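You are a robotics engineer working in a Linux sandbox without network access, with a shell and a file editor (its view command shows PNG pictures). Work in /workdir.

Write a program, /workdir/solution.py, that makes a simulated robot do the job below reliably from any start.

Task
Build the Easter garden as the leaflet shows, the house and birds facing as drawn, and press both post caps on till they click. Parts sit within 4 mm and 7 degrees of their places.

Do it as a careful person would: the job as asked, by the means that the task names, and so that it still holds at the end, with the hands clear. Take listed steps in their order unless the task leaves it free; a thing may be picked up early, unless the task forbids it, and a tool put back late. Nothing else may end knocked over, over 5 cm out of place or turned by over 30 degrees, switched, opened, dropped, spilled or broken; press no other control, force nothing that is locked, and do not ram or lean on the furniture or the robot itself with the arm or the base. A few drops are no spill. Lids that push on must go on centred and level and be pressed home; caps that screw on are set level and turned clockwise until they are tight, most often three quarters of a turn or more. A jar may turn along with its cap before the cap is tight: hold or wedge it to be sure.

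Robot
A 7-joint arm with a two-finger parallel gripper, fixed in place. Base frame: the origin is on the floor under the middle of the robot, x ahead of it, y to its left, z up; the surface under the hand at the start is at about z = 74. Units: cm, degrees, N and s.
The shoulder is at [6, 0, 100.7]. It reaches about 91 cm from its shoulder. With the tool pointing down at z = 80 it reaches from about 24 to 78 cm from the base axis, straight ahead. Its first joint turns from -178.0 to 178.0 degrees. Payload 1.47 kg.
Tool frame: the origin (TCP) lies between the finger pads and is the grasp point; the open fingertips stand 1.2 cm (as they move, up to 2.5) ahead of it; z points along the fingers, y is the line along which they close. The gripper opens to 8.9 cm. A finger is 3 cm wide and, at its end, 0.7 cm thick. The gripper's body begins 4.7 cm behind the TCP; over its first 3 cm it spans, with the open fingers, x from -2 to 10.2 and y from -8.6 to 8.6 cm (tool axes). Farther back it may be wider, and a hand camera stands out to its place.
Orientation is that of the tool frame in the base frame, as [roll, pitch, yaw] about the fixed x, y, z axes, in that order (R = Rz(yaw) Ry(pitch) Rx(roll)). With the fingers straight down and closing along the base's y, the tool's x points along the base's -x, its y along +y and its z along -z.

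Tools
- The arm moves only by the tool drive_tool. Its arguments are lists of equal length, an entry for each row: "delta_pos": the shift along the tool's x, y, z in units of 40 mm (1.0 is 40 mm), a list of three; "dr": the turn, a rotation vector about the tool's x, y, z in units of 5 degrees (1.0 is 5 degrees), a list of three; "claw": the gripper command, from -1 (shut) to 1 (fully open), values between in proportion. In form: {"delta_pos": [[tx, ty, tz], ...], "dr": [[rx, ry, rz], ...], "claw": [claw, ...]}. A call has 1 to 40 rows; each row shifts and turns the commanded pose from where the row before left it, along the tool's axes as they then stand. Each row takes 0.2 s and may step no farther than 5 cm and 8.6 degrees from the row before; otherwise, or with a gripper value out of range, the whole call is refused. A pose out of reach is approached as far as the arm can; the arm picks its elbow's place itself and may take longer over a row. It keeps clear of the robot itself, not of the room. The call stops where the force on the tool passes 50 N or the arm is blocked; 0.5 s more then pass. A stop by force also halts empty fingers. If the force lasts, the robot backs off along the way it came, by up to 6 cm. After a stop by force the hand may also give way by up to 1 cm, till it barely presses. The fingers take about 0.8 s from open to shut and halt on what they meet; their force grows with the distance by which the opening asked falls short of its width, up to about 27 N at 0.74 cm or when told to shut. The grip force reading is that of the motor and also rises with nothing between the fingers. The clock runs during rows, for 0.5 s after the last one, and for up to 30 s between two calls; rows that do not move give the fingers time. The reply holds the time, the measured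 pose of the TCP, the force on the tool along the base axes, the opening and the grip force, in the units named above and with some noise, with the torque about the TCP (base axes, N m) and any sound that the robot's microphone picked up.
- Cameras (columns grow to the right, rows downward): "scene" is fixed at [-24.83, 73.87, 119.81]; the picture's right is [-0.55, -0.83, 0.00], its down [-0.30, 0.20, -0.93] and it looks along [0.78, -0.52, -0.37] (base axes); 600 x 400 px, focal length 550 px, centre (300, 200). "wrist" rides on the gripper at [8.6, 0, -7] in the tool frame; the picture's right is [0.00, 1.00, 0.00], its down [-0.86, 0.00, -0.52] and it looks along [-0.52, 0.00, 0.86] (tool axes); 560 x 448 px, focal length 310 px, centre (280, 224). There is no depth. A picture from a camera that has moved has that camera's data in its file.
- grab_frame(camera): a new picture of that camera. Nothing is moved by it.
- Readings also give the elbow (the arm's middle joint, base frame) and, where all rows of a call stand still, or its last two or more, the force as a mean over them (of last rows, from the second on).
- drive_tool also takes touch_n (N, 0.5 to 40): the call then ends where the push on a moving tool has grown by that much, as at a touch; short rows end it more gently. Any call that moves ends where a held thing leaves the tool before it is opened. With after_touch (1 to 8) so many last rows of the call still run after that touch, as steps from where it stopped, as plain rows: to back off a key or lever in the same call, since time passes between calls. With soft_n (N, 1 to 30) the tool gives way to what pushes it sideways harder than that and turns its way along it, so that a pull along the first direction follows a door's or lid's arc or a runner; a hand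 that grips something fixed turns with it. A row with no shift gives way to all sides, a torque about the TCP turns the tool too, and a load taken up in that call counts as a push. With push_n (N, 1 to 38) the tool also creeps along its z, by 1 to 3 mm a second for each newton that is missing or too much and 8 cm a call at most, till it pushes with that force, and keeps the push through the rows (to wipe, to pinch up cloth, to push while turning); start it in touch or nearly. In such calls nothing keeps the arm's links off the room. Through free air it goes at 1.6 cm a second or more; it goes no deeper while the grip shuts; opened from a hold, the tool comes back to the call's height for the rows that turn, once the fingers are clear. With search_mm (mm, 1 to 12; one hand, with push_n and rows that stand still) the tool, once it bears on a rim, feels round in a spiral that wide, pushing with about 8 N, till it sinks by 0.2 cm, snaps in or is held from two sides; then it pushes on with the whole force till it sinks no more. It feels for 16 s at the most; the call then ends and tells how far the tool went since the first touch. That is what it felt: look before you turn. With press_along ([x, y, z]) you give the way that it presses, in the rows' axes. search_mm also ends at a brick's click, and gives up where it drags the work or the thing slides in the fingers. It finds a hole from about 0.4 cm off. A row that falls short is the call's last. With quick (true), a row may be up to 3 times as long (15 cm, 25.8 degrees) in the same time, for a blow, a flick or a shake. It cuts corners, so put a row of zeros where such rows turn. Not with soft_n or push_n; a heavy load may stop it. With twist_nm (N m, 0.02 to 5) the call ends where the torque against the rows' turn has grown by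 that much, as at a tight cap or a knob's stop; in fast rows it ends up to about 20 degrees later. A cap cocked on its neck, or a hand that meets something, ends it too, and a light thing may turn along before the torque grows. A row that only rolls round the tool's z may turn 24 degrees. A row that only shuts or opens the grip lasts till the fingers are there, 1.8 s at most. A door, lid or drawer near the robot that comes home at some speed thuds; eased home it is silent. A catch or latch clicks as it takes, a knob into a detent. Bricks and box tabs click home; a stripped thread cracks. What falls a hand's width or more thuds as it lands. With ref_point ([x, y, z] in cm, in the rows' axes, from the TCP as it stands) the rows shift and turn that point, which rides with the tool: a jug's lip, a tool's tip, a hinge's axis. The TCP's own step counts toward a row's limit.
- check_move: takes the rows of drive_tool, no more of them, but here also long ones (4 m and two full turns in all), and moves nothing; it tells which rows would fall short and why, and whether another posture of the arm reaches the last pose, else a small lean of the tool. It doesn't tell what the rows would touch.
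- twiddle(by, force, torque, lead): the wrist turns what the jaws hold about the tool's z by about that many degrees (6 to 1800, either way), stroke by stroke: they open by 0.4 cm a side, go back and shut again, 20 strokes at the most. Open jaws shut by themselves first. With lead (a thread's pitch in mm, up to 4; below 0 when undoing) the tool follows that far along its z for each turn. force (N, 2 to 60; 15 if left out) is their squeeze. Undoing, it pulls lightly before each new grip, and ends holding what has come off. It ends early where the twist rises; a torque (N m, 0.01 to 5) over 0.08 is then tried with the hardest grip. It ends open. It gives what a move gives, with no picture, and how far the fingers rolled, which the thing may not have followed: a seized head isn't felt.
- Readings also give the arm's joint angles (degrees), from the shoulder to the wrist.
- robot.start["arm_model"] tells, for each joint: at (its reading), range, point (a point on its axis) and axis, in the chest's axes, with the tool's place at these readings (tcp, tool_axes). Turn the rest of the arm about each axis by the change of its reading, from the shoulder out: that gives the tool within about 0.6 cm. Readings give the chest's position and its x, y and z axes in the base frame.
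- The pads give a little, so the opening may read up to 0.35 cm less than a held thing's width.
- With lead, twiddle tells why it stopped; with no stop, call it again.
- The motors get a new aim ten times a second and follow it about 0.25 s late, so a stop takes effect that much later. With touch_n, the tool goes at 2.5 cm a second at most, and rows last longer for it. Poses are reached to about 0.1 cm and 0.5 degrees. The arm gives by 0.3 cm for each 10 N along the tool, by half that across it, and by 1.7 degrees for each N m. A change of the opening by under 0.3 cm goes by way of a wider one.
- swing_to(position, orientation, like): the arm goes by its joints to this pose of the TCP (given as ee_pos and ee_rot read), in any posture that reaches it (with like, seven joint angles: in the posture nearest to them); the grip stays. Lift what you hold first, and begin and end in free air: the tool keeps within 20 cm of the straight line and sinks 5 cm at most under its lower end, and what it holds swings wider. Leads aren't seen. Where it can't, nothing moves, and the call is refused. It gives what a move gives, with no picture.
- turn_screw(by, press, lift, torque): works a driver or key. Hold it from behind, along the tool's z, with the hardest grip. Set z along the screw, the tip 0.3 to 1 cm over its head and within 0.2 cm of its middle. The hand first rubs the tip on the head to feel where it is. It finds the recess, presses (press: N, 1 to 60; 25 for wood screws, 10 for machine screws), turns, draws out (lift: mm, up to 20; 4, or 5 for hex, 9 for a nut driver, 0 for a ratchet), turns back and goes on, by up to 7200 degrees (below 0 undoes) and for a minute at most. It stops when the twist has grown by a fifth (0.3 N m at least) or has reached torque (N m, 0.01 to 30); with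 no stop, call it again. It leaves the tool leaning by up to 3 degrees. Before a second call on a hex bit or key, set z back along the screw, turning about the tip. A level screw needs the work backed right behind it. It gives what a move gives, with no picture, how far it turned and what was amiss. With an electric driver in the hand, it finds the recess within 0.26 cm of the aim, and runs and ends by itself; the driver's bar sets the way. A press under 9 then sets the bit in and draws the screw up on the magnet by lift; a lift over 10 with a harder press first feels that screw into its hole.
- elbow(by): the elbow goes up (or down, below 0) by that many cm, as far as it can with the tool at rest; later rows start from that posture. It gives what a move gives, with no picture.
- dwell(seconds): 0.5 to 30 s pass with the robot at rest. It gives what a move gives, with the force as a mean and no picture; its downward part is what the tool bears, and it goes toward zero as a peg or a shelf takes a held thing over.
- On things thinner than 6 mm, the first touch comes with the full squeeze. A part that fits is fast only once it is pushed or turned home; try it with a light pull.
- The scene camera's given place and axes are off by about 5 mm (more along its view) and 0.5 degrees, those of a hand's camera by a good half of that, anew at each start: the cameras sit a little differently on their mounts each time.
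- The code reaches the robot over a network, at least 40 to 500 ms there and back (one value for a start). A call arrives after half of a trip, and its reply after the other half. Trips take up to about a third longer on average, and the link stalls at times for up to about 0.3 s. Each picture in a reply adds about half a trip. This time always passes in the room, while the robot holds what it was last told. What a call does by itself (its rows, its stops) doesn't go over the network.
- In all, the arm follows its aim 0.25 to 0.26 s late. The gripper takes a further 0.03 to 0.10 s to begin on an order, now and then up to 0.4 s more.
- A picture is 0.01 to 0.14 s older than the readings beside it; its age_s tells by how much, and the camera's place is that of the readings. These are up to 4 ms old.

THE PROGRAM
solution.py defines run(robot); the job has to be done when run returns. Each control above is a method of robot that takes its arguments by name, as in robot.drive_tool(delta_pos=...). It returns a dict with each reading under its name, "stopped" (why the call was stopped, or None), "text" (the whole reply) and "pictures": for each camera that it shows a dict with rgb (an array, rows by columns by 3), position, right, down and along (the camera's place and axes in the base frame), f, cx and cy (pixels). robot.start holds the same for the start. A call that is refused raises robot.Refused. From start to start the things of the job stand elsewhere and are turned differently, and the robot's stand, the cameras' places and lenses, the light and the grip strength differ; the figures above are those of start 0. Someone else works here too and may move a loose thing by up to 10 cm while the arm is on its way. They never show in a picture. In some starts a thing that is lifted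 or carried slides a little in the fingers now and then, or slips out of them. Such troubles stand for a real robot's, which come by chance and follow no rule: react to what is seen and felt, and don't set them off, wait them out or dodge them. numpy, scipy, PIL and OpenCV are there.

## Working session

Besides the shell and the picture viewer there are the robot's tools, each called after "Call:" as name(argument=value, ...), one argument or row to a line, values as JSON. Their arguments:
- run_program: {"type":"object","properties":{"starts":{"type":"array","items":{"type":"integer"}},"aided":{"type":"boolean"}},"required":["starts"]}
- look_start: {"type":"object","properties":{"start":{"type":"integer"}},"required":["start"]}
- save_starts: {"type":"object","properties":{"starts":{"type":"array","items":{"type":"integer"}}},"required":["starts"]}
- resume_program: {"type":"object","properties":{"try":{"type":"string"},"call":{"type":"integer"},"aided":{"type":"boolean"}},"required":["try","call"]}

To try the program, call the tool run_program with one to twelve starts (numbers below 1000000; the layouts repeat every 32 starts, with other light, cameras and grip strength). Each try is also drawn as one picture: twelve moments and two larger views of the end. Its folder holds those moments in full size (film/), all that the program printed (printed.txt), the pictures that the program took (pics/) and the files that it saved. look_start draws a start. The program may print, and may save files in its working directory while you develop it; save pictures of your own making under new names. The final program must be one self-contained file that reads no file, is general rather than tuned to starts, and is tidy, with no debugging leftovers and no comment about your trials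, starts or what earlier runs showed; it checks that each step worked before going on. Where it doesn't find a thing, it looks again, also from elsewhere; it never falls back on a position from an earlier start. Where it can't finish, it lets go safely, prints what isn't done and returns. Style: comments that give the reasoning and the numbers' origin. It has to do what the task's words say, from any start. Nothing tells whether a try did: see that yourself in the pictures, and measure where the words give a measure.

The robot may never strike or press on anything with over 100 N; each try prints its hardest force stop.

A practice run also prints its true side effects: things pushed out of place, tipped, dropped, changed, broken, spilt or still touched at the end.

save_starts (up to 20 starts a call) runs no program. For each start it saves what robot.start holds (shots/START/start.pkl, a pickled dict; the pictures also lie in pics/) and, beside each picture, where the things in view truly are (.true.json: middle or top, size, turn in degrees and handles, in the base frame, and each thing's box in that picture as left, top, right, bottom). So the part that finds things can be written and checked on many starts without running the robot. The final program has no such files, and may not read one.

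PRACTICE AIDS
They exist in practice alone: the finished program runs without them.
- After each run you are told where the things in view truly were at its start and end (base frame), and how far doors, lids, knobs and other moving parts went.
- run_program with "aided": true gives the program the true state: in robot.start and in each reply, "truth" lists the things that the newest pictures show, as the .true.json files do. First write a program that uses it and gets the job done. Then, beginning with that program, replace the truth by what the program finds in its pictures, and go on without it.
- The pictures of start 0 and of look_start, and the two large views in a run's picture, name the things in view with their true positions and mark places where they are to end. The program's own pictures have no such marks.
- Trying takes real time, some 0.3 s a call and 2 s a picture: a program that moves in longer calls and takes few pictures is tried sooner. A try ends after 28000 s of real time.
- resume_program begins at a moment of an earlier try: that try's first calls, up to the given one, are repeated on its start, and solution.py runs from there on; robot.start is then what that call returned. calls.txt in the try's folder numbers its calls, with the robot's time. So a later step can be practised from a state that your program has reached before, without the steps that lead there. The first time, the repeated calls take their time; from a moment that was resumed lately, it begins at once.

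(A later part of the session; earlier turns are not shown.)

```bash
cd /workdir && ls && ls src dev && wc -l src/* && cat src/a_geom.py src/b_kit.py
```

```text
__pycache__
dev
pics
runs
shots
solution.py
src
start0
v
dev:
base0.py
build.sh
cal0.py
cfg.py
exp1.py
exp2.py
fing.py
hooks.py
lib.py
mk.sh
mont.py
old
sf1.py
sf2.py
sf3.py
shapefit.py
t1.py
t10.py
t11.py
t12.py
t13.py
t14.py
t15.py
t2.py
t3.py
t4.py
t5.py
t6.py
t7.py
t8.py
t9.py
t_ins1.py
t_motion.py
t_survey.py
x_base.py

src:
a_geom.py
b_kit.py
c_kin.py
d_vision.py
e_find.py
e_world.py
f_arm.py
g_plan.py
h_scout.py
i_fit.py
j_job.py
   147 src/a_geom.py
   182 src/b_kit.py
    72 src/c_kin.py
   166 src/d_vision.py
   305 src/e_find.py
   109 src/e_world.py
    68 src/f_arm.py
   269 src/g_plan.py
   191 src/h_scout.py
   228 src/i_fit.py
   273 src/j_job.py
  2010 total
import functools
import itertools

import cv2
import numpy as np
from scipy.optimize import least_squares
from scipy.spatial import ConvexHull, cKDTree
from scipy.spatial.transform import Rotation

# ---------------------------------------------------------------------------------------------
# Poses (4 x 4 matrices, cm) and convex solids
# ---------------------------------------------------------------------------------------------

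X_AXIS, Y_AXIS, UP = np.eye(3)


def unit(v):
    v = np.asarray(v, float)
    return v / np.maximum(np.linalg.norm(v, axis=-1, keepdims=True), 1e-12)


def turn(axis, degrees):
    return Rotation.from_rotvec(unit(axis) * np.radians(degrees)).as_matrix()


def turn_between(a, b):
    """The shortest rotation that takes direction a to direction b."""
    axis = np.cross(a, b)
    if np.linalg.norm(axis) < 1e-9:
        axis = np.cross(a, [0.6, 0.48, 0.64])
    return turn(axis, angle(a, b))


def angle(a, b):
    return np.degrees(np.arccos(np.clip((unit(a) * unit(b)).sum(-1), -1, 1)))


def turn_size(Ra, Rb):
    return np.degrees(np.arccos(np.clip(((Ra * Rb).sum((-1, -2)) - 1) / 2, -1, 1)))


def all_around(count):
    """Directions spread evenly over the sphere."""
    z, a = 1 - (2 * np.arange(count) + 1) / count, np.arange(count) * np.pi * (3 - np.sqrt(5))
    return np.c_[np.sqrt(1 - z * z) * np.cos(a), np.sqrt(1 - z * z) * np.sin(a), z]


def pose(p=(0, 0, 0), R=None):
    T = np.eye(4)
    T[:3, 3] = p
    if R is not None:
        T[:3, :3] = R
    return T


def inv(T):
    return np.linalg.inv(T)


def apply(T, points):
    return np.asarray(points, float) @ T[:3, :3].T + T[:3, 3]


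def shifted(T, by):
    return pose(T[:3, 3] + by, T[:3, :3])


def nudged(T, step, about):
    """T after the shift step[:3] and the turn step[3:] (radians) about a point."""
    R = Rotation.from_rotvec(step[3:]).as_matrix()
    return pose(about + step[:3] + R @ (T[:3, 3] - about), R @ T[:3, :3])


def difference(T, T0, about):
    """The step that nudges T0 to T; `about` is a point in their own frame."""
    return np.r_[apply(T, about) - apply(T0, about),
                 Rotation.from_matrix(T[:3, :3] @ T0[:3, :3].T).as_rotvec()]


class Solid:
    """The convex hull of some points, in one paint. A mark is only paint and has no bulk."""

    def __init__(self, points, paint, mark=False):
        self.points = np.asarray(points, float)
        self.paint, self.mark = paint, mark
        hull = ConvexHull(self.points)
        self.triangles, self.normals = hull.simplices, hull.equations[:, :3]
        self.planes = np.unique(hull.equations.round(5), axis=0).astype(np.float32)
        self.middle = (self.points.min(0) + self.points.max(0)) / 2
        self.radius = np.linalg.norm(self.points - self.middle, axis=1).max()
        face, corner = np.nonzero(hull.neighbors > np.arange(len(hull.neighbors))[:, None])
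        sides = np.stack([self.normals[face], self.normals[hull.neighbors[face, corner]]], 1)
        ends = np.stack([hull.simplices[face, (corner + k) % 3] for k in (1, 2)], 1)
        bend = angle(sides[:, 0], sides[:, 1])
        self.ends, self.sides, self.sharp = ends[bend > 0.5], sides[bend > 0.5], bend[bend > 0.5] > 50

    def distance(self, points):
        """Signed distance; beyond an edge or corner it reads too small, which is the safe side."""
        return (points.astype(np.float32) @ self.planes[:, :3].T + self.planes[:, 3]).max(-1)

    def hit(self, origin, rays):
        """How far along each unit ray the solid begins (inf where it is missed)."""
        depth = np.full(len(rays), np.inf)
        to = self.middle - origin
        near = np.nonzero(to @ to - (rays @ to) ** 2 < self.radius ** 2)[0]
        if len(near):
            slope = rays[near].astype(np.float32) @ self.planes[:, :3].T
            slope[slope == 0] = 1e-9
            t = -(self.planes[:, :3] @ origin + self.planes[:, 3]).astype(np.float32) / slope
            enter = np.where(slope < 0, t, -np.inf).max(1)
            leave = np.where(slope > 0, t, np.inf).min(1)
            depth[near] = np.where((enter < leave) & (enter > 0), enter, np.inf)
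        return depth


def box(xs, ys, zs):
    return np.array(list(itertools.product(xs, ys, zs)), float)


def block(wide, deep, z0, z1, x=0.0, y=0.0):
    return box((x - wide / 2, x + wide / 2), (y - deep / 2, y + deep / 2), (z0, z1))


def prism(outline_xz, y0, y1):
    return np.array([(x, y, z) for x, z in outline_xz for y in (y0, y1)], float)


def lathe(profile, x=0.0, y=0.0, sides=20):
    """A turned shape from (radius, z) pairs; the corners stand out by as much as the flats fall short."""
    a = np.arange(sides) * 2 * np.pi / sides
    grow = 2 / (1 + np.cos(np.pi / sides))
    return np.array([(x + grow * r * np.cos(t), y + grow * r * np.sin(t), z)
                     for r, z in profile for t in (a if r > 1e-6 else a[:1])])


def ball(middle, radii, pitch=0.0, sides=20):
    a = np.linspace(0, np.pi, sides // 2 + 1)
    grow = 2 / (1 + np.cos(np.pi / sides))
    round_ = grow * lathe(zip(np.sin(a), np.cos(a)), sides=sides)
    return (round_ * radii) @ turn(Y_AXIS, pitch).T + middle


def cast(solids, origin, rays):
    """For each ray the distance to the first solid and that solid's index (-1 for none)."""
    depths = np.array([s.hit(origin, rays) for s in solids])
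    depth = depths.min(0)
    return depth, np.where(np.isfinite(depth), depths.argmin(0), -1)


ROUND = 24  # so many turns stand for all those of a round part


class Model:
    """A rigid thing made of convex solids, in its own frame. It looks the same in `ways` turns about z."""

    def __init__(self, *solids, ways=1):
        self.round = ways == ROUND
        self.symmetries = [pose(R=turn(UP, 360 * k / ways)) for k in range(ways)]
        self.solids = [Solid(*s) for s in solids]
        self.bulk = [s for s in self.solids if not s.mark]
        self.points = np.vstack([s.points for s in self.bulk])
        self.middle = (self.points.min(0) + self.points.max(0)) / 2
        self.radius = np.linalg.norm(self.points - self.middle, axis=1).max()
        self.paints = np.array([s.paint for s in self.solids] + [""])
        self.edges = np.concatenate([s.points[s.ends] for s in self.solids])
        self.sides = np.concatenate([s.sides for s in self.solids])
        self.sharp = np.concatenate([s.sharp for s in self.solids])
        volumes = [ConvexHull(s.points).volume for s in self.bulk]
        self.core = self.bulk[np.argmax(volumes)]
        self.balance = np.average([s.points.mean(0) for s in self.bulk], axis=0, weights=volumes)
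        self.corners = self.points[np.unique((self.points @ all_around(60).T).argmax(0))]

    def distance(self, points):
        return np.min([s.distance(points) for s in self.bulk], axis=0)

    def settled(self, R):
        """The attitude into which it rolls from R on level ground: its weight sinks as long as it can."""
        ups = all_around(6000)
        heights, up = ((self.balance - self.points) @ ups.T).max(0), R[2]
        for _ in range(60):
            up = ups[np.where(ups @ up > np.cos(np.radians(4)), heights, np.inf).argmin()]
        return turn_between(R @ (UP if up[2] > 0.995 else up), UP) @ R

    def aspects(self):
        """What shows from each of many sides: 80 surface points, their solids and the area they stand for."""
        sides, step = all_around(150), self.radius / 22
        grid = np.stack(np.meshgrid(*[np.arange(-22.0, 23) * step] * 2), -1).reshape(-1, 2)
        points, solids, areas = [], [], []
        for side in sides:
            origin = self.middle + 30 * self.radius * side
            rays = unit(self.middle + grid @ turn_between(UP, side)[:, :2].T - origin)
            depth, solid = cast(self.solids, origin, rays)
            hits = np.nonzero(solid >= 0)[0]
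            some = hits[(np.arange(80) * 0.618 % 1 * len(hits)).astype(int)]
            points.append(origin + rays[some] * depth[some, None])
            solids.append(solid[some])
            areas.append(len(hits) * step ** 2)
        return sides, np.float32(points), np.array(solids), np.array(areas)

    def skin(self):
        """Points all over the surface."""
        return np.vstack([self.points, self.aspects[1].reshape(-1, 3)[::23]])


# ---------------------------------------------------------------------------------------------
# The kit. Its sizes and paints were measured from camera pictures of the parts.
# The kit's frame lies on the mat under the middle of the rail: x runs along the fence to the
# right, y away from the robot. The plate's frame is the same, 15 cm farther back. A part's frame
# has its origin at the foot and z up.
# ---------------------------------------------------------------------------------------------

MAT_THICKNESS = 0.6
PLATE_AT = pose((0, 15, 0))
PLATE_TOP = 2.0
FENCE_Y = 5.6
POST_XS = (-12.0, 12.0)
PICKET_XS = (-8.5, -5.1, -1.7, 1.7, 5.1, 8.5)
TULIP_HOLES = {"red": (4.8, 1.2), "pink": (8.1, 1.2), "purple": (11.4, 1.2)}
HOUSE_HOLE, HEN_HOLE, EGG_HOLE = (-9.2, 0.2), (-0.8, 0.2), (9.6, -4.4)
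CHICK_HOLES = ((-4.8, -4.8), (3.4, -4.6))
PEG = 1.1  # length of the pegs under the parts
SOCKET = 1.2  # depth of the holes, which pickets and stems go into fully


def opening(wide, deep, z, x=0.0, y=0.0):
    return block(wide, deep, z - 0.01, z + 0.003, x, y), "hole", True


def plate_model():
    corner = 1.3
    outline = [(sx * (14 - corner + corner * np.cos(a)), sy * (7.5 - corner + corner * np.sin(a)), z)
               for a in np.radians([0, 30, 60, 90]) for sx in (1, -1) for sy in (1, -1) for z in (0, PLATE_TOP)]
    return Model((outline, "green"),
                 *[opening(1.02, 1.02, PLATE_TOP, x, FENCE_Y) for x in POST_XS],
                 *[opening(1.83, 0.53, PLATE_TOP, x, FENCE_Y) for x in PICKET_XS],
                 *[(lathe([(0.31, PLATE_TOP - 0.01), (0.31, PLATE_TOP + 0.003)], *at, 12), "hole", True)
                   for at in TULIP_HOLES.values()],
                 opening(2.43, 1.23, PLATE_TOP, *HOUSE_HOLE),
                 *[opening(0.83, 0.83, PLATE_TOP, *at) for at in (HEN_HOLE, EGG_HOLE, *CHICK_HOLES)])


def egg_model():
    def radius(z):  # two half ellipses that meet at the widest place
        return 1.3 * np.sqrt(np.clip(1 - ((z - 2.49) / np.where(z < 2.49, 1.655, 1.94)) ** 2, 0, 1))

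    a = np.linspace(0, np.pi / 2, 6)
    z = np.r_[2.49 - 1.655 * np.cos(a[:-1]), 2.49 + 1.94 * np.sin(a)]
    return Model((block(0.78, 0.78, 0, PEG), "wood"), (lathe(zip(radius(z), z)), "teal"),
                 *[(lathe([(radius(h) + 0.015, h) for h in (mid - 0.13, mid + 0.13)]), "white", True)
                   for mid in (2.23, 3.09)], ways=4)


def house_model():
    arch = [(0.89 * np.cos(a), 3.1 + 0.89 * np.sin(a)) for a in np.linspace(0, np.pi, 7)]
    return Model((block(2.4, 1.2, 0, PEG), "wood"), (block(4.8, 4.0, PEG, 5.69), "cream"),
                 (block(1.0, 1.0, 5.69, 6.76), "wood"),
                 (prism(arch + [(-0.89, PEG + 0.02), (0.89, PEG + 0.02)], -2.02, -1.99), "brown", True))


def beak(x0, x1, z):
    return np.vstack([box((x0,), (-0.23, 0.23), (z - 0.22, z + 0.22)), (x1, 0, z)]), "orange"


def tulip_model(paint):
    return Model((lathe([(0.3, 0), (0.3, 5)], sides=12), "stem"),
                 (lathe([(0.35, 4.83), (0.77, 5.03), (1.02, 5.5), (1.075, 6), (1.03, 6.6), (0.9, 7.25)]), paint),
                 ways=ROUND)


PLATE = plate_model()
POST = Model((block(1.0, 1.0, 0, PEG), "wood"), (block(1.6, 1.6, PEG, 4.7), "white"),
             (lathe([(0.29, 4.7), (0.29, 6.35), (0.2, 6.5)], sides=12), "wood"), ways=4)
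PICKET = Model((prism([(-0.9, 0), (0.9, 0), (-0.9, 6.6), (0.9, 6.6), (-0.1, 7.8), (0.1, 7.8)], -0.25, 0.25), "white"),
               ways=2)
RAIL = Model((block(26, 1.7, 0, 0.8), "white"),
             *[opening(2.09, 0.83, z, x) for x in PICKET_XS for z in (0.8, 0.007)],
             *[opening(0.78, 0.78, z, x) for x in POST_XS for z in (0.8, 0.007)], ways=2)
CAP = Model((lathe([(0.68, 0), (0.876, 0.2), (1, 0.45), (1.01, 1.15), (0.97, 1.45), (0.835, 1.72), (0.59, 1.92), (0, 2)]),
             "blue"), (lathe([(0.3, -0.003), (0.3, 0.01)], sides=12), "hole", True), ways=ROUND)
HOUSE = house_model()
ROOF = Model((prism([(-3.1, 0), (3.1, 0), (-3.1, 0.39), (3.1, 0.39), (0, 2.76)], -2.4, 2.4), "red"), opening(1.03, 1.03, 0.007), ways=2)
TULIPS = {paint: tulip_model(paint) for paint in TULIP_HOLES}
HEN = Model((block(0.78, 0.78, 0, PEG), "wood"), (lathe([(0.86, PEG), (1.01, 1.755)], sides=16), "orange"),
            (ball((0, 0, 2.75), (1.99, 1.3, 1.43)), "white"), (ball((1.21, 0, 4.41), (0.88, 0.88, 1.28), 0, 16), "white"),
            (box((0.755, 1.68), (-0.14, 0.14), (5.3, 6.1)), "red"), beak(1.97, 2.62, 4.82),
            (np.vstack([prism([(-1, 4.09), (-1.81, 2.87)], -0.34, 0.34),
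                        prism([(-2.26, 4.42), (-2.14, 4.65)], -0.28, 0.28)]), "white"),
            *[(ball((1.62, y, 4.74), [0.13] * 3, 0, 6), "black", True) for y in (-0.65, 0.65)])
CHICK = Model((block(0.78, 0.78, 0, PEG), "wood"), (ball((0, 0, 2.28), (1.416, 1.416, 1.44)), "yellow"),
              (ball((0.24, 0, 4.36), [1.04] * 3, 0, 16), "yellow"), beak(1.2, 1.83, 4.32),
              *[(ball((-0.08, y, 2.62), (0.81, 0.2, 0.66), 9.5, 10), "yellow") for y in (-1.29, 1.29)],
              *[(ball((0.99, y, 4.74), [0.15] * 3, 0, 6), "black", True) for y in (-0.47, 0.47)])
EGG = egg_model()
NAMES = {POST: "post", PICKET: "picket", RAIL: "rail", CAP: "cap", HOUSE: "house", ROOF: "roof", HEN: "hen",
         CHICK: "chick", EGG: "egg", **{tulip: paint + " tulip" for paint, tulip in TULIPS.items()}}

HOLDER_TOP = 1.3
RACKED_POSTS = [(x, 6.5) for x in (-21.5, -28)]
RACKED_PICKETS = [(x, y) for y in (14, 21) for x in (-20.5, -25.5, -30.5)]
RAIL_REST = 0.8
TULIP_STANDS = [(x, 21.5) for x in (20.5, 26, 31.5)]
PEG_STANDS = [(21, 14), (28, 14), (33.8, 14), (32, 5.5)]
HOUSE_STAND = (23.5, 5.5)
TABLE_FRONT = -10.3
MAT = Model((box((-39, 39), (-7, 26), (-MAT_THICKNESS, 0)), "mat"))
HOLDERS = Model(*[(block(wide, deep, 0, HOLDER_TOP, x, y), "wood") for x, y, wide, deep in (
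                    (-24.75, 6.5, 10.1, 2.6), (-25.5, 14, 14, 2), (-25.5, 21, 14, 2), (26, 21.5, 14.2, 2),
                    (27.4, 14, 16.4, 2.6), (23.5, 5.5, 4.8, 3.6), (32, 5.5, 3.2, 2.6))],
                *[(block(1, 4.4, 0, RAIL_REST, x), "wood") for x in (-8.5, 8.5)],
                *[(lathe([(0.2, 0), (0.2, 0.6)], x, -1.5, 8), "wood") for x, _ in RACKED_POSTS],
                *[opening(0.82, 0.82, HOLDER_TOP, *at) for at in PEG_STANDS],
                opening(2.42, 1.22, HOLDER_TOP, *HOUSE_STAND))
# The leaflet leans back on a foot 19 cm deep; the wedge takes in every lean from 58 to 70 degrees.
LEAFLET = Model(([(x, y, z) for x in (-21, 21) for y, z in ((0, 0), (0, 0.3), (10.5, 28.5), (16.5, 26), (19.1, 0))], "white"))


def fingertip(gap):
    """How far the fingertips stand ahead of the TCP: the fingers swing on 5.5 cm links."""
    return np.sqrt(5.5 ** 2 - (gap / 2 - 0.9) ** 2) - 2.99


def finger_blocks(gap):
    """The corners of each finger and of its knuckle in the tool's frame, as the wrist camera shows them."""
    outlines = ((1.5, [(0, 0), (0.72, 0), (1.3, 1.9), (1.5, 4.3), (0, 4.3)]),
                (1.8, [(0.1, 4.2), (2.0, 4.2), (3.7, 6.2), (4.2, 8.5), (0.1, 7.0)]))
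    return [np.array([(x, side * (gap / 2 + out), fingertip(gap) - back) for out, back in outline for x in (-half, half)])
            for half, outline in outlines for side in (1, -1)]
```

```bash
cd /workdir && cat src/c_kin.py src/d_vision.py
```

```text
# ---------------------------------------------------------------------------------------------
# The arm's geometry
# ---------------------------------------------------------------------------------------------

class Kinematics:
    """Forward and inverse kinematics from the arm's own model, for many postures at once."""

    LIMIT_MARGIN = 10.0  # degrees kept free at each joint stop, for the short straight moves

    def __init__(self, start):
        model = start["arm_model"]
        chest = pose(start["chest position"], np.array(start["chest axes"], float).T)
        self.at = np.array(model["at"], float)
        self.low, self.high = (np.array(model["range"], float) + [self.LIMIT_MARGIN, -self.LIMIT_MARGIN]).T
        self.points = apply(chest, model["point"])
        self.axes = unit(model["axis"]) @ chest[:3, :3].T
        self.tool = pose(start["ee_pos"], Rotation.from_euler("xyz", start["ee_rot"], degrees=True).as_matrix())
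        self.shoulder = self.points[1]
        self.skews = np.array([np.cross(np.eye(3), a) for a in self.axes])

    def forward(self, q):
        """The tool's poses, and a point on each joint's axis and that axis."""
        q = np.radians(np.atleast_2d(q) - self.at)
        R, p = np.tile(np.eye(3), (len(q), 1, 1)), np.zeros((len(q), 3))
        points, axes = np.empty((2, len(q), 7, 3))
        for j, K in enumerate(self.skews):
            points[:, j], axes[:, j] = R @ self.points[j] + p, R @ self.axes[j]
            R = R @ (np.eye(3) + np.sin(q[:, j, None, None]) * K + (1 - np.cos(q[:, j, None, None])) * (K @ K))
            p = points[:, j] - R @ self.points[j]
        T = np.tile(np.eye(4), (len(q), 1, 1))
        T[:, :3, :3], T[:, :3, 3] = R @ self.tool[:3, :3], R @ self.tool[:3, 3] + p
        return T, points, axes

    def inverse(self, goals, seeds=None):
        """Postures for tool poses, and whether each is reached.

        Without seeds the search starts with the elbow up and keeps it there as far as the joint
        stops allow; with seeds it stays as near to them as it can, as the arm itself does.
        """
        goals = np.reshape(goals, (-1, 4, 4))
        if seeds is None:
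            wrist = goals[:, :3, 3] - 15 * goals[:, :3, 2] - self.shoulder
            q = np.tile([0.0, 10, 0, 110, 0, 70, 0], (len(goals), 1))
            q[:, 0] = np.degrees(np.arctan2(wrist[:, 1], wrist[:, 0]))
            now = self.forward(q)[0]
            x = (now[:, :3, :3].transpose(0, 2, 1) @ goals[:, :3, :2])
            q[:, 6] = np.degrees(np.arctan2(x[:, 1, 0] - x[:, 0, 1], x[:, 0, 0] + x[:, 1, 1]))
            low, high, rounds = self.low, self.high, 45
        else:
            q = np.array(np.broadcast_to(seeds, (len(goals), 7)), float)
            low, high, rounds = self.low - 0.6 * self.LIMIT_MARGIN, self.high + 0.6 * self.LIMIT_MARGIN, 15
        lever = 20.0  # cm that count as much as a radian
        for k in range(rounds + 1):
            q = np.clip(q, low, high)
            T, points, axes = self.forward(q)
            twist = Rotation.from_matrix(goals[:, :3, :3] @ T[:, :3, :3].transpose(0, 2, 1)).as_rotvec()
            error = np.c_[goals[:, :3, 3] - T[:, :3, 3], lever * twist]
            if k == rounds:
                return q, np.linalg.norm(error, axis=1) < 0.15
            J = np.concatenate([np.cross(axes, T[:, None, :3, 3] - points), lever * axes], 2)
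            pull = np.zeros_like(q)
            if seeds is None and k < rounds - 12:
                pull[:, 2], pull[:, 4] = -0.3 * np.radians(q[:, 2]), -0.08 * np.radians(q[:, 4])
            free = np.ones_like(q)
            for _ in range(2):  # a joint that would pass its stop is left out, and the rest make up for it
                Jf, pf = J * free[:, :, None], pull * free
                rest = error - (pf[:, :, None] * Jf).sum(1)
                step = pf + (Jf @ np.linalg.solve(Jf.transpose(0, 2, 1) @ Jf + 0.5 * np.eye(6), rest[:, :, None]))[..., 0]
                free = free * ~(((q <= low) & (step < 0)) | ((q >= high) & (step > 0)))
            q = q + np.degrees(step) / np.maximum(1, np.abs(step).max(1, keepdims=True) / 0.35)


# ---------------------------------------------------------------------------------------------
# Pictures, and fitting a model's outline to the edges in them
# ---------------------------------------------------------------------------------------------

def camera_pose(picture):
    axes = np.array([picture["right"], picture["down"], picture["along"]]).T
    return pose(picture["position"], Rotation.from_matrix(axes).as_matrix())


class View:
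    """A picture and its camera. `mount` is the camera's error on its mount, shared by all its views."""

    def __init__(self, picture, mount, tool=None, gap=None):
        self.given, self.mount, self.tool, self.gap = camera_pose(picture), mount, tool, gap
        self.f, self.centre = picture["f"], np.array([picture["cx"], picture["cy"]]) - 0.5
        self.rgb = np.ascontiguousarray(picture["rgb"], np.uint8)
        self.size = np.array(self.rgb.shape[1::-1])
        self.mask_fingers()

    @property
    def T(self):
        return self.given @ self.mount

    def mask_fingers(self):
        fingers = np.zeros(self.rgb.shape[:2], np.uint8)
        for corners in finger_blocks(self.gap) if self.tool is not None else ():
            cv2.fillConvexPoly(fingers, cv2.convexHull(self.pixels(apply(self.tool, corners)).round().astype(np.int32)), 1)
        self.clear = cv2.dilate(fingers, np.ones((7, 7), np.uint8)) == 0

    def pixels(self, points):
        seen = apply(inv(self.T), points)
        return seen[..., :2] / np.maximum(seen[..., 2:], 0.5) * self.f + self.centre

    def rays(self, pixels):
        return unit(np.c_[(pixels - self.centre) / self.f, np.ones(len(pixels))]) @ self.T[:3, :3].T

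    def on_level(self, pixels, z):
        """Where the pixels' rays meet a level plane."""
        rays, origin = self.rays(pixels), self.T[:3, 3]
        return origin + rays * ((z - origin[2]) / np.minimum(rays[:, 2], -1e-3))[:, None]

    def shows(self, pixels, border=4):
        """Whether the pixels lie in the picture and beside the fingers."""
        at = np.clip(np.round(pixels), 0, self.size - 1).astype(int)
        return ((at >= border) & (at < self.size - border)).all(-1) & self.clear[at[..., 1], at[..., 0]]


def hidden(things, origin, points, slack=0.05):
    """Which points one of the things (pairs of a model and a pose) hides from the origin."""
    reach, rays = np.linalg.norm(points - origin, axis=1), unit(points - origin)
    covered = np.zeros(len(points), bool)
    for model, T in things:
        to = apply(T, model.middle) - origin
        near = np.nonzero(to @ to - (rays @ to) ** 2 < model.radius ** 2)[0]
        if len(near):
            covered[near] |= cast(model.bulk, apply(inv(T), origin), rays[near] @ T[:3, :3])[0] < reach[near] - slack
    return covered


def outline(model, T, view, others=(), spacing=2.5):
    """Points of the model where the picture should show an edge, and that edge's normals in the picture."""
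    origin = apply(inv(T), view.T[:3, 3])
    facing = (model.sides * (origin - model.edges[:, :1])).sum(-1) > 0
    crease = facing.all(1) & model.sharp
    chosen = (facing[:, 0] != facing[:, 1]) | crease
    edges, crease = model.edges[chosen], crease[chosen]
    along = np.diff(view.pixels(apply(T, edges)), axis=1)[:, 0]
    length = np.linalg.norm(along, axis=1)
    count = np.where(length < 0.5, 0, np.clip(length / spacing, 1, 60)).astype(int)
    edge = np.repeat(np.arange(len(edges)), count)
    share = (np.arange(len(edge)) - (np.cumsum(count) - count)[edge] + 0.5) / count[edge]
    points = edges[edge, 0] + share[:, None] * (edges[edge, 1] - edges[edge, 0])
    pixels = view.pixels(apply(T, points))
    keep = view.shows(pixels)
    keep[keep] = ~hidden([(model, T), *others], view.T[:3, 3], apply(T, points[keep]))
    points, pixels, edge = points[keep], pixels[keep], edge[keep]
    normals = unit(along[edge])[:, ::-1] * [1, -1]
    left, right = (cast(model.solids, origin, view.rays(pixels + side * normals) @ T[:3, :3])[1] for side in (1.2, -1.2))
    keep = (model.paints[left] != model.paints[right]) | (crease[edge] & (left == right) & (left >= 0))
    return points[keep], normals[keep]


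def nearest_edges(view, pixels, normals, reach):
    """How far along its normal from each pixel an edge lies, and how plain it is (0 to 1)."""
    t = np.arange(-reach - 1, reach + 1.01, 0.25)
    line = pixels[:, None] + t[:, None] * normals[:, None]
    image, across = view.rgb.astype(np.float32), normals[:, None, ::-1] * [1, -1]
    profile = sum(cv2.remap(image, np.float32(line + side * across), None, cv2.INTER_CUBIC) for side in (-1, 0, 1)) / 3
    slope, t = np.linalg.norm(profile[:, 4:] - profile[:, :-4], axis=2), t[3:-3]
    before, middle, after = slope[:, :-2], slope[:, 1:-1], slope[:, 2:]
    merit = ((middle >= before) & (middle > after)) * np.minimum(middle, 40) * np.exp(-0.5 * (t / (0.6 * reach)) ** 2)
    best = np.arange(len(merit)), merit.argmax(1)
    a, b, c = before[best], middle[best], after[best]
    found = merit[best] > 0
    # The grain makes slopes of about 4 levels a pixel; from 19 on an edge counts in full.
    return t[best[1]] + found * 0.125 * (a - c) / np.minimum(a - 2 * b + c, -1e-6), found * np.clip((b - 4) / 15, 0, 1)


def match(model, T, views, reach, others=()):
    """For each view: the outline's points and normals, the pixels of the edges found, and their weights."""
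    matches = []
    for view in views:
        points, normals = outline(model, T, view, others)
        if len(points):
            pixels = view.pixels(apply(T, points))
            offset, weight = nearest_edges(view, pixels, normals, reach)
            matches.append((view, points, normals, pixels + offset[:, None] * normals, weight))
    return matches


def misses(T, view, points, normals, pixels):
    return ((view.pixels(apply(T, points)) - pixels) * normals).sum(1)


def near(T0, about, shift, degrees, axes=np.eye(3)):
    """A prior: the pose is T0, give or take so much along and about each of the axes (columns)."""
    spread = np.r_[np.broadcast_to(shift, 3), np.radians(np.broadcast_to(degrees, 3))]
    return lambda T: (difference(T, T0, about).reshape(2, 3) @ axes).ravel() / spread


def fit(model, T, views, prior, reaches=(4, 2.5, 1.5), others=()):
    """The pose near T whose outline lies on the pictures' edges, and the share of the outline that does."""
    noise = 1.0  # px; neighbouring samples err together, so each counts less than its own scatter says
    for reach in reaches:
        matches = match(model, T, views, reach, others)
        for _ in range(4):
            about = apply(T, model.middle)
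            errors = [prior(T)]
            slopes = [np.array([prior(nudged(T, 1e-4 * step, about)) - errors[0] for step in np.eye(6)]).T / 1e-4]
            for view, points, normals, pixels, weight in matches:
                miss, world = misses(T, view, points, normals, pixels), apply(T, points)
                seen = apply(inv(view.T), world)
                pull = np.c_[normals, -(normals * seen[:, :2]).sum(1) / seen[:, 2]] * (view.f / seen[:, 2:]) @ view.T[:3, :3].T
                weight = np.sqrt(weight / (1 + (miss / (reach / 4)) ** 2)) / noise
                errors.append(weight * miss)
                slopes.append(weight[:, None] * np.c_[pull, np.cross(world - about, pull)])
            J = np.vstack(slopes)
            T = nudged(T, -np.linalg.solve(J.T @ J + np.eye(6), J.T @ np.concatenate(errors)), about)
    on_edge = [np.minimum(1, 2 * m[4]) * (np.abs(misses(T, *m[:4])) < 0.9) for m in matches]
    return T, np.concatenate(on_edge).mean() if matches else 0.0


def calibrate(plate, views, others=()):
    """Corrects the views' mount in place, and gives the plate's pose and how well it fits.

    The plate lies level; seen from several sides, its holes tell its place from the camera's error.
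    """
    mount, level = views[0].mount, np.eye(6)[[0, 1, 2, 5]]
    spread = np.r_[0.3, 0.3, 0.5, np.radians([0.3] * 3)]  # the mount's error, as the robot's sheet gives it

    def errors(x):
        mount[:] = nudged(np.eye(4), x[:6], np.zeros(3))
        T = nudged(plate, x[6:] @ level, plate[:3, 3])
        return np.concatenate([misses(T, *m[:4]) * np.sqrt(m[4]) for m in matches] + [x[:6] / spread])

    for reach in (8, 5, 3, 2, 1.5):
        matches = match(PLATE, plate, views, reach, others)
        x = np.r_[difference(mount, np.eye(4), np.zeros(3)), np.zeros(4)]
        x = least_squares(errors, x, loss="cauchy", f_scale=reach / 5, x_scale=np.r_[spread, 0.3, 0.3, 0.3, 0.01], max_nfev=15).x
        errors(x)
        plate = nudged(plate, x[6:] @ level, plate[:3, 3])
    for view in views:
        view.mask_fingers()
    return plate, np.concatenate([np.abs(misses(plate, *m[:4])) < 0.9 for m in matches]).mean()
```

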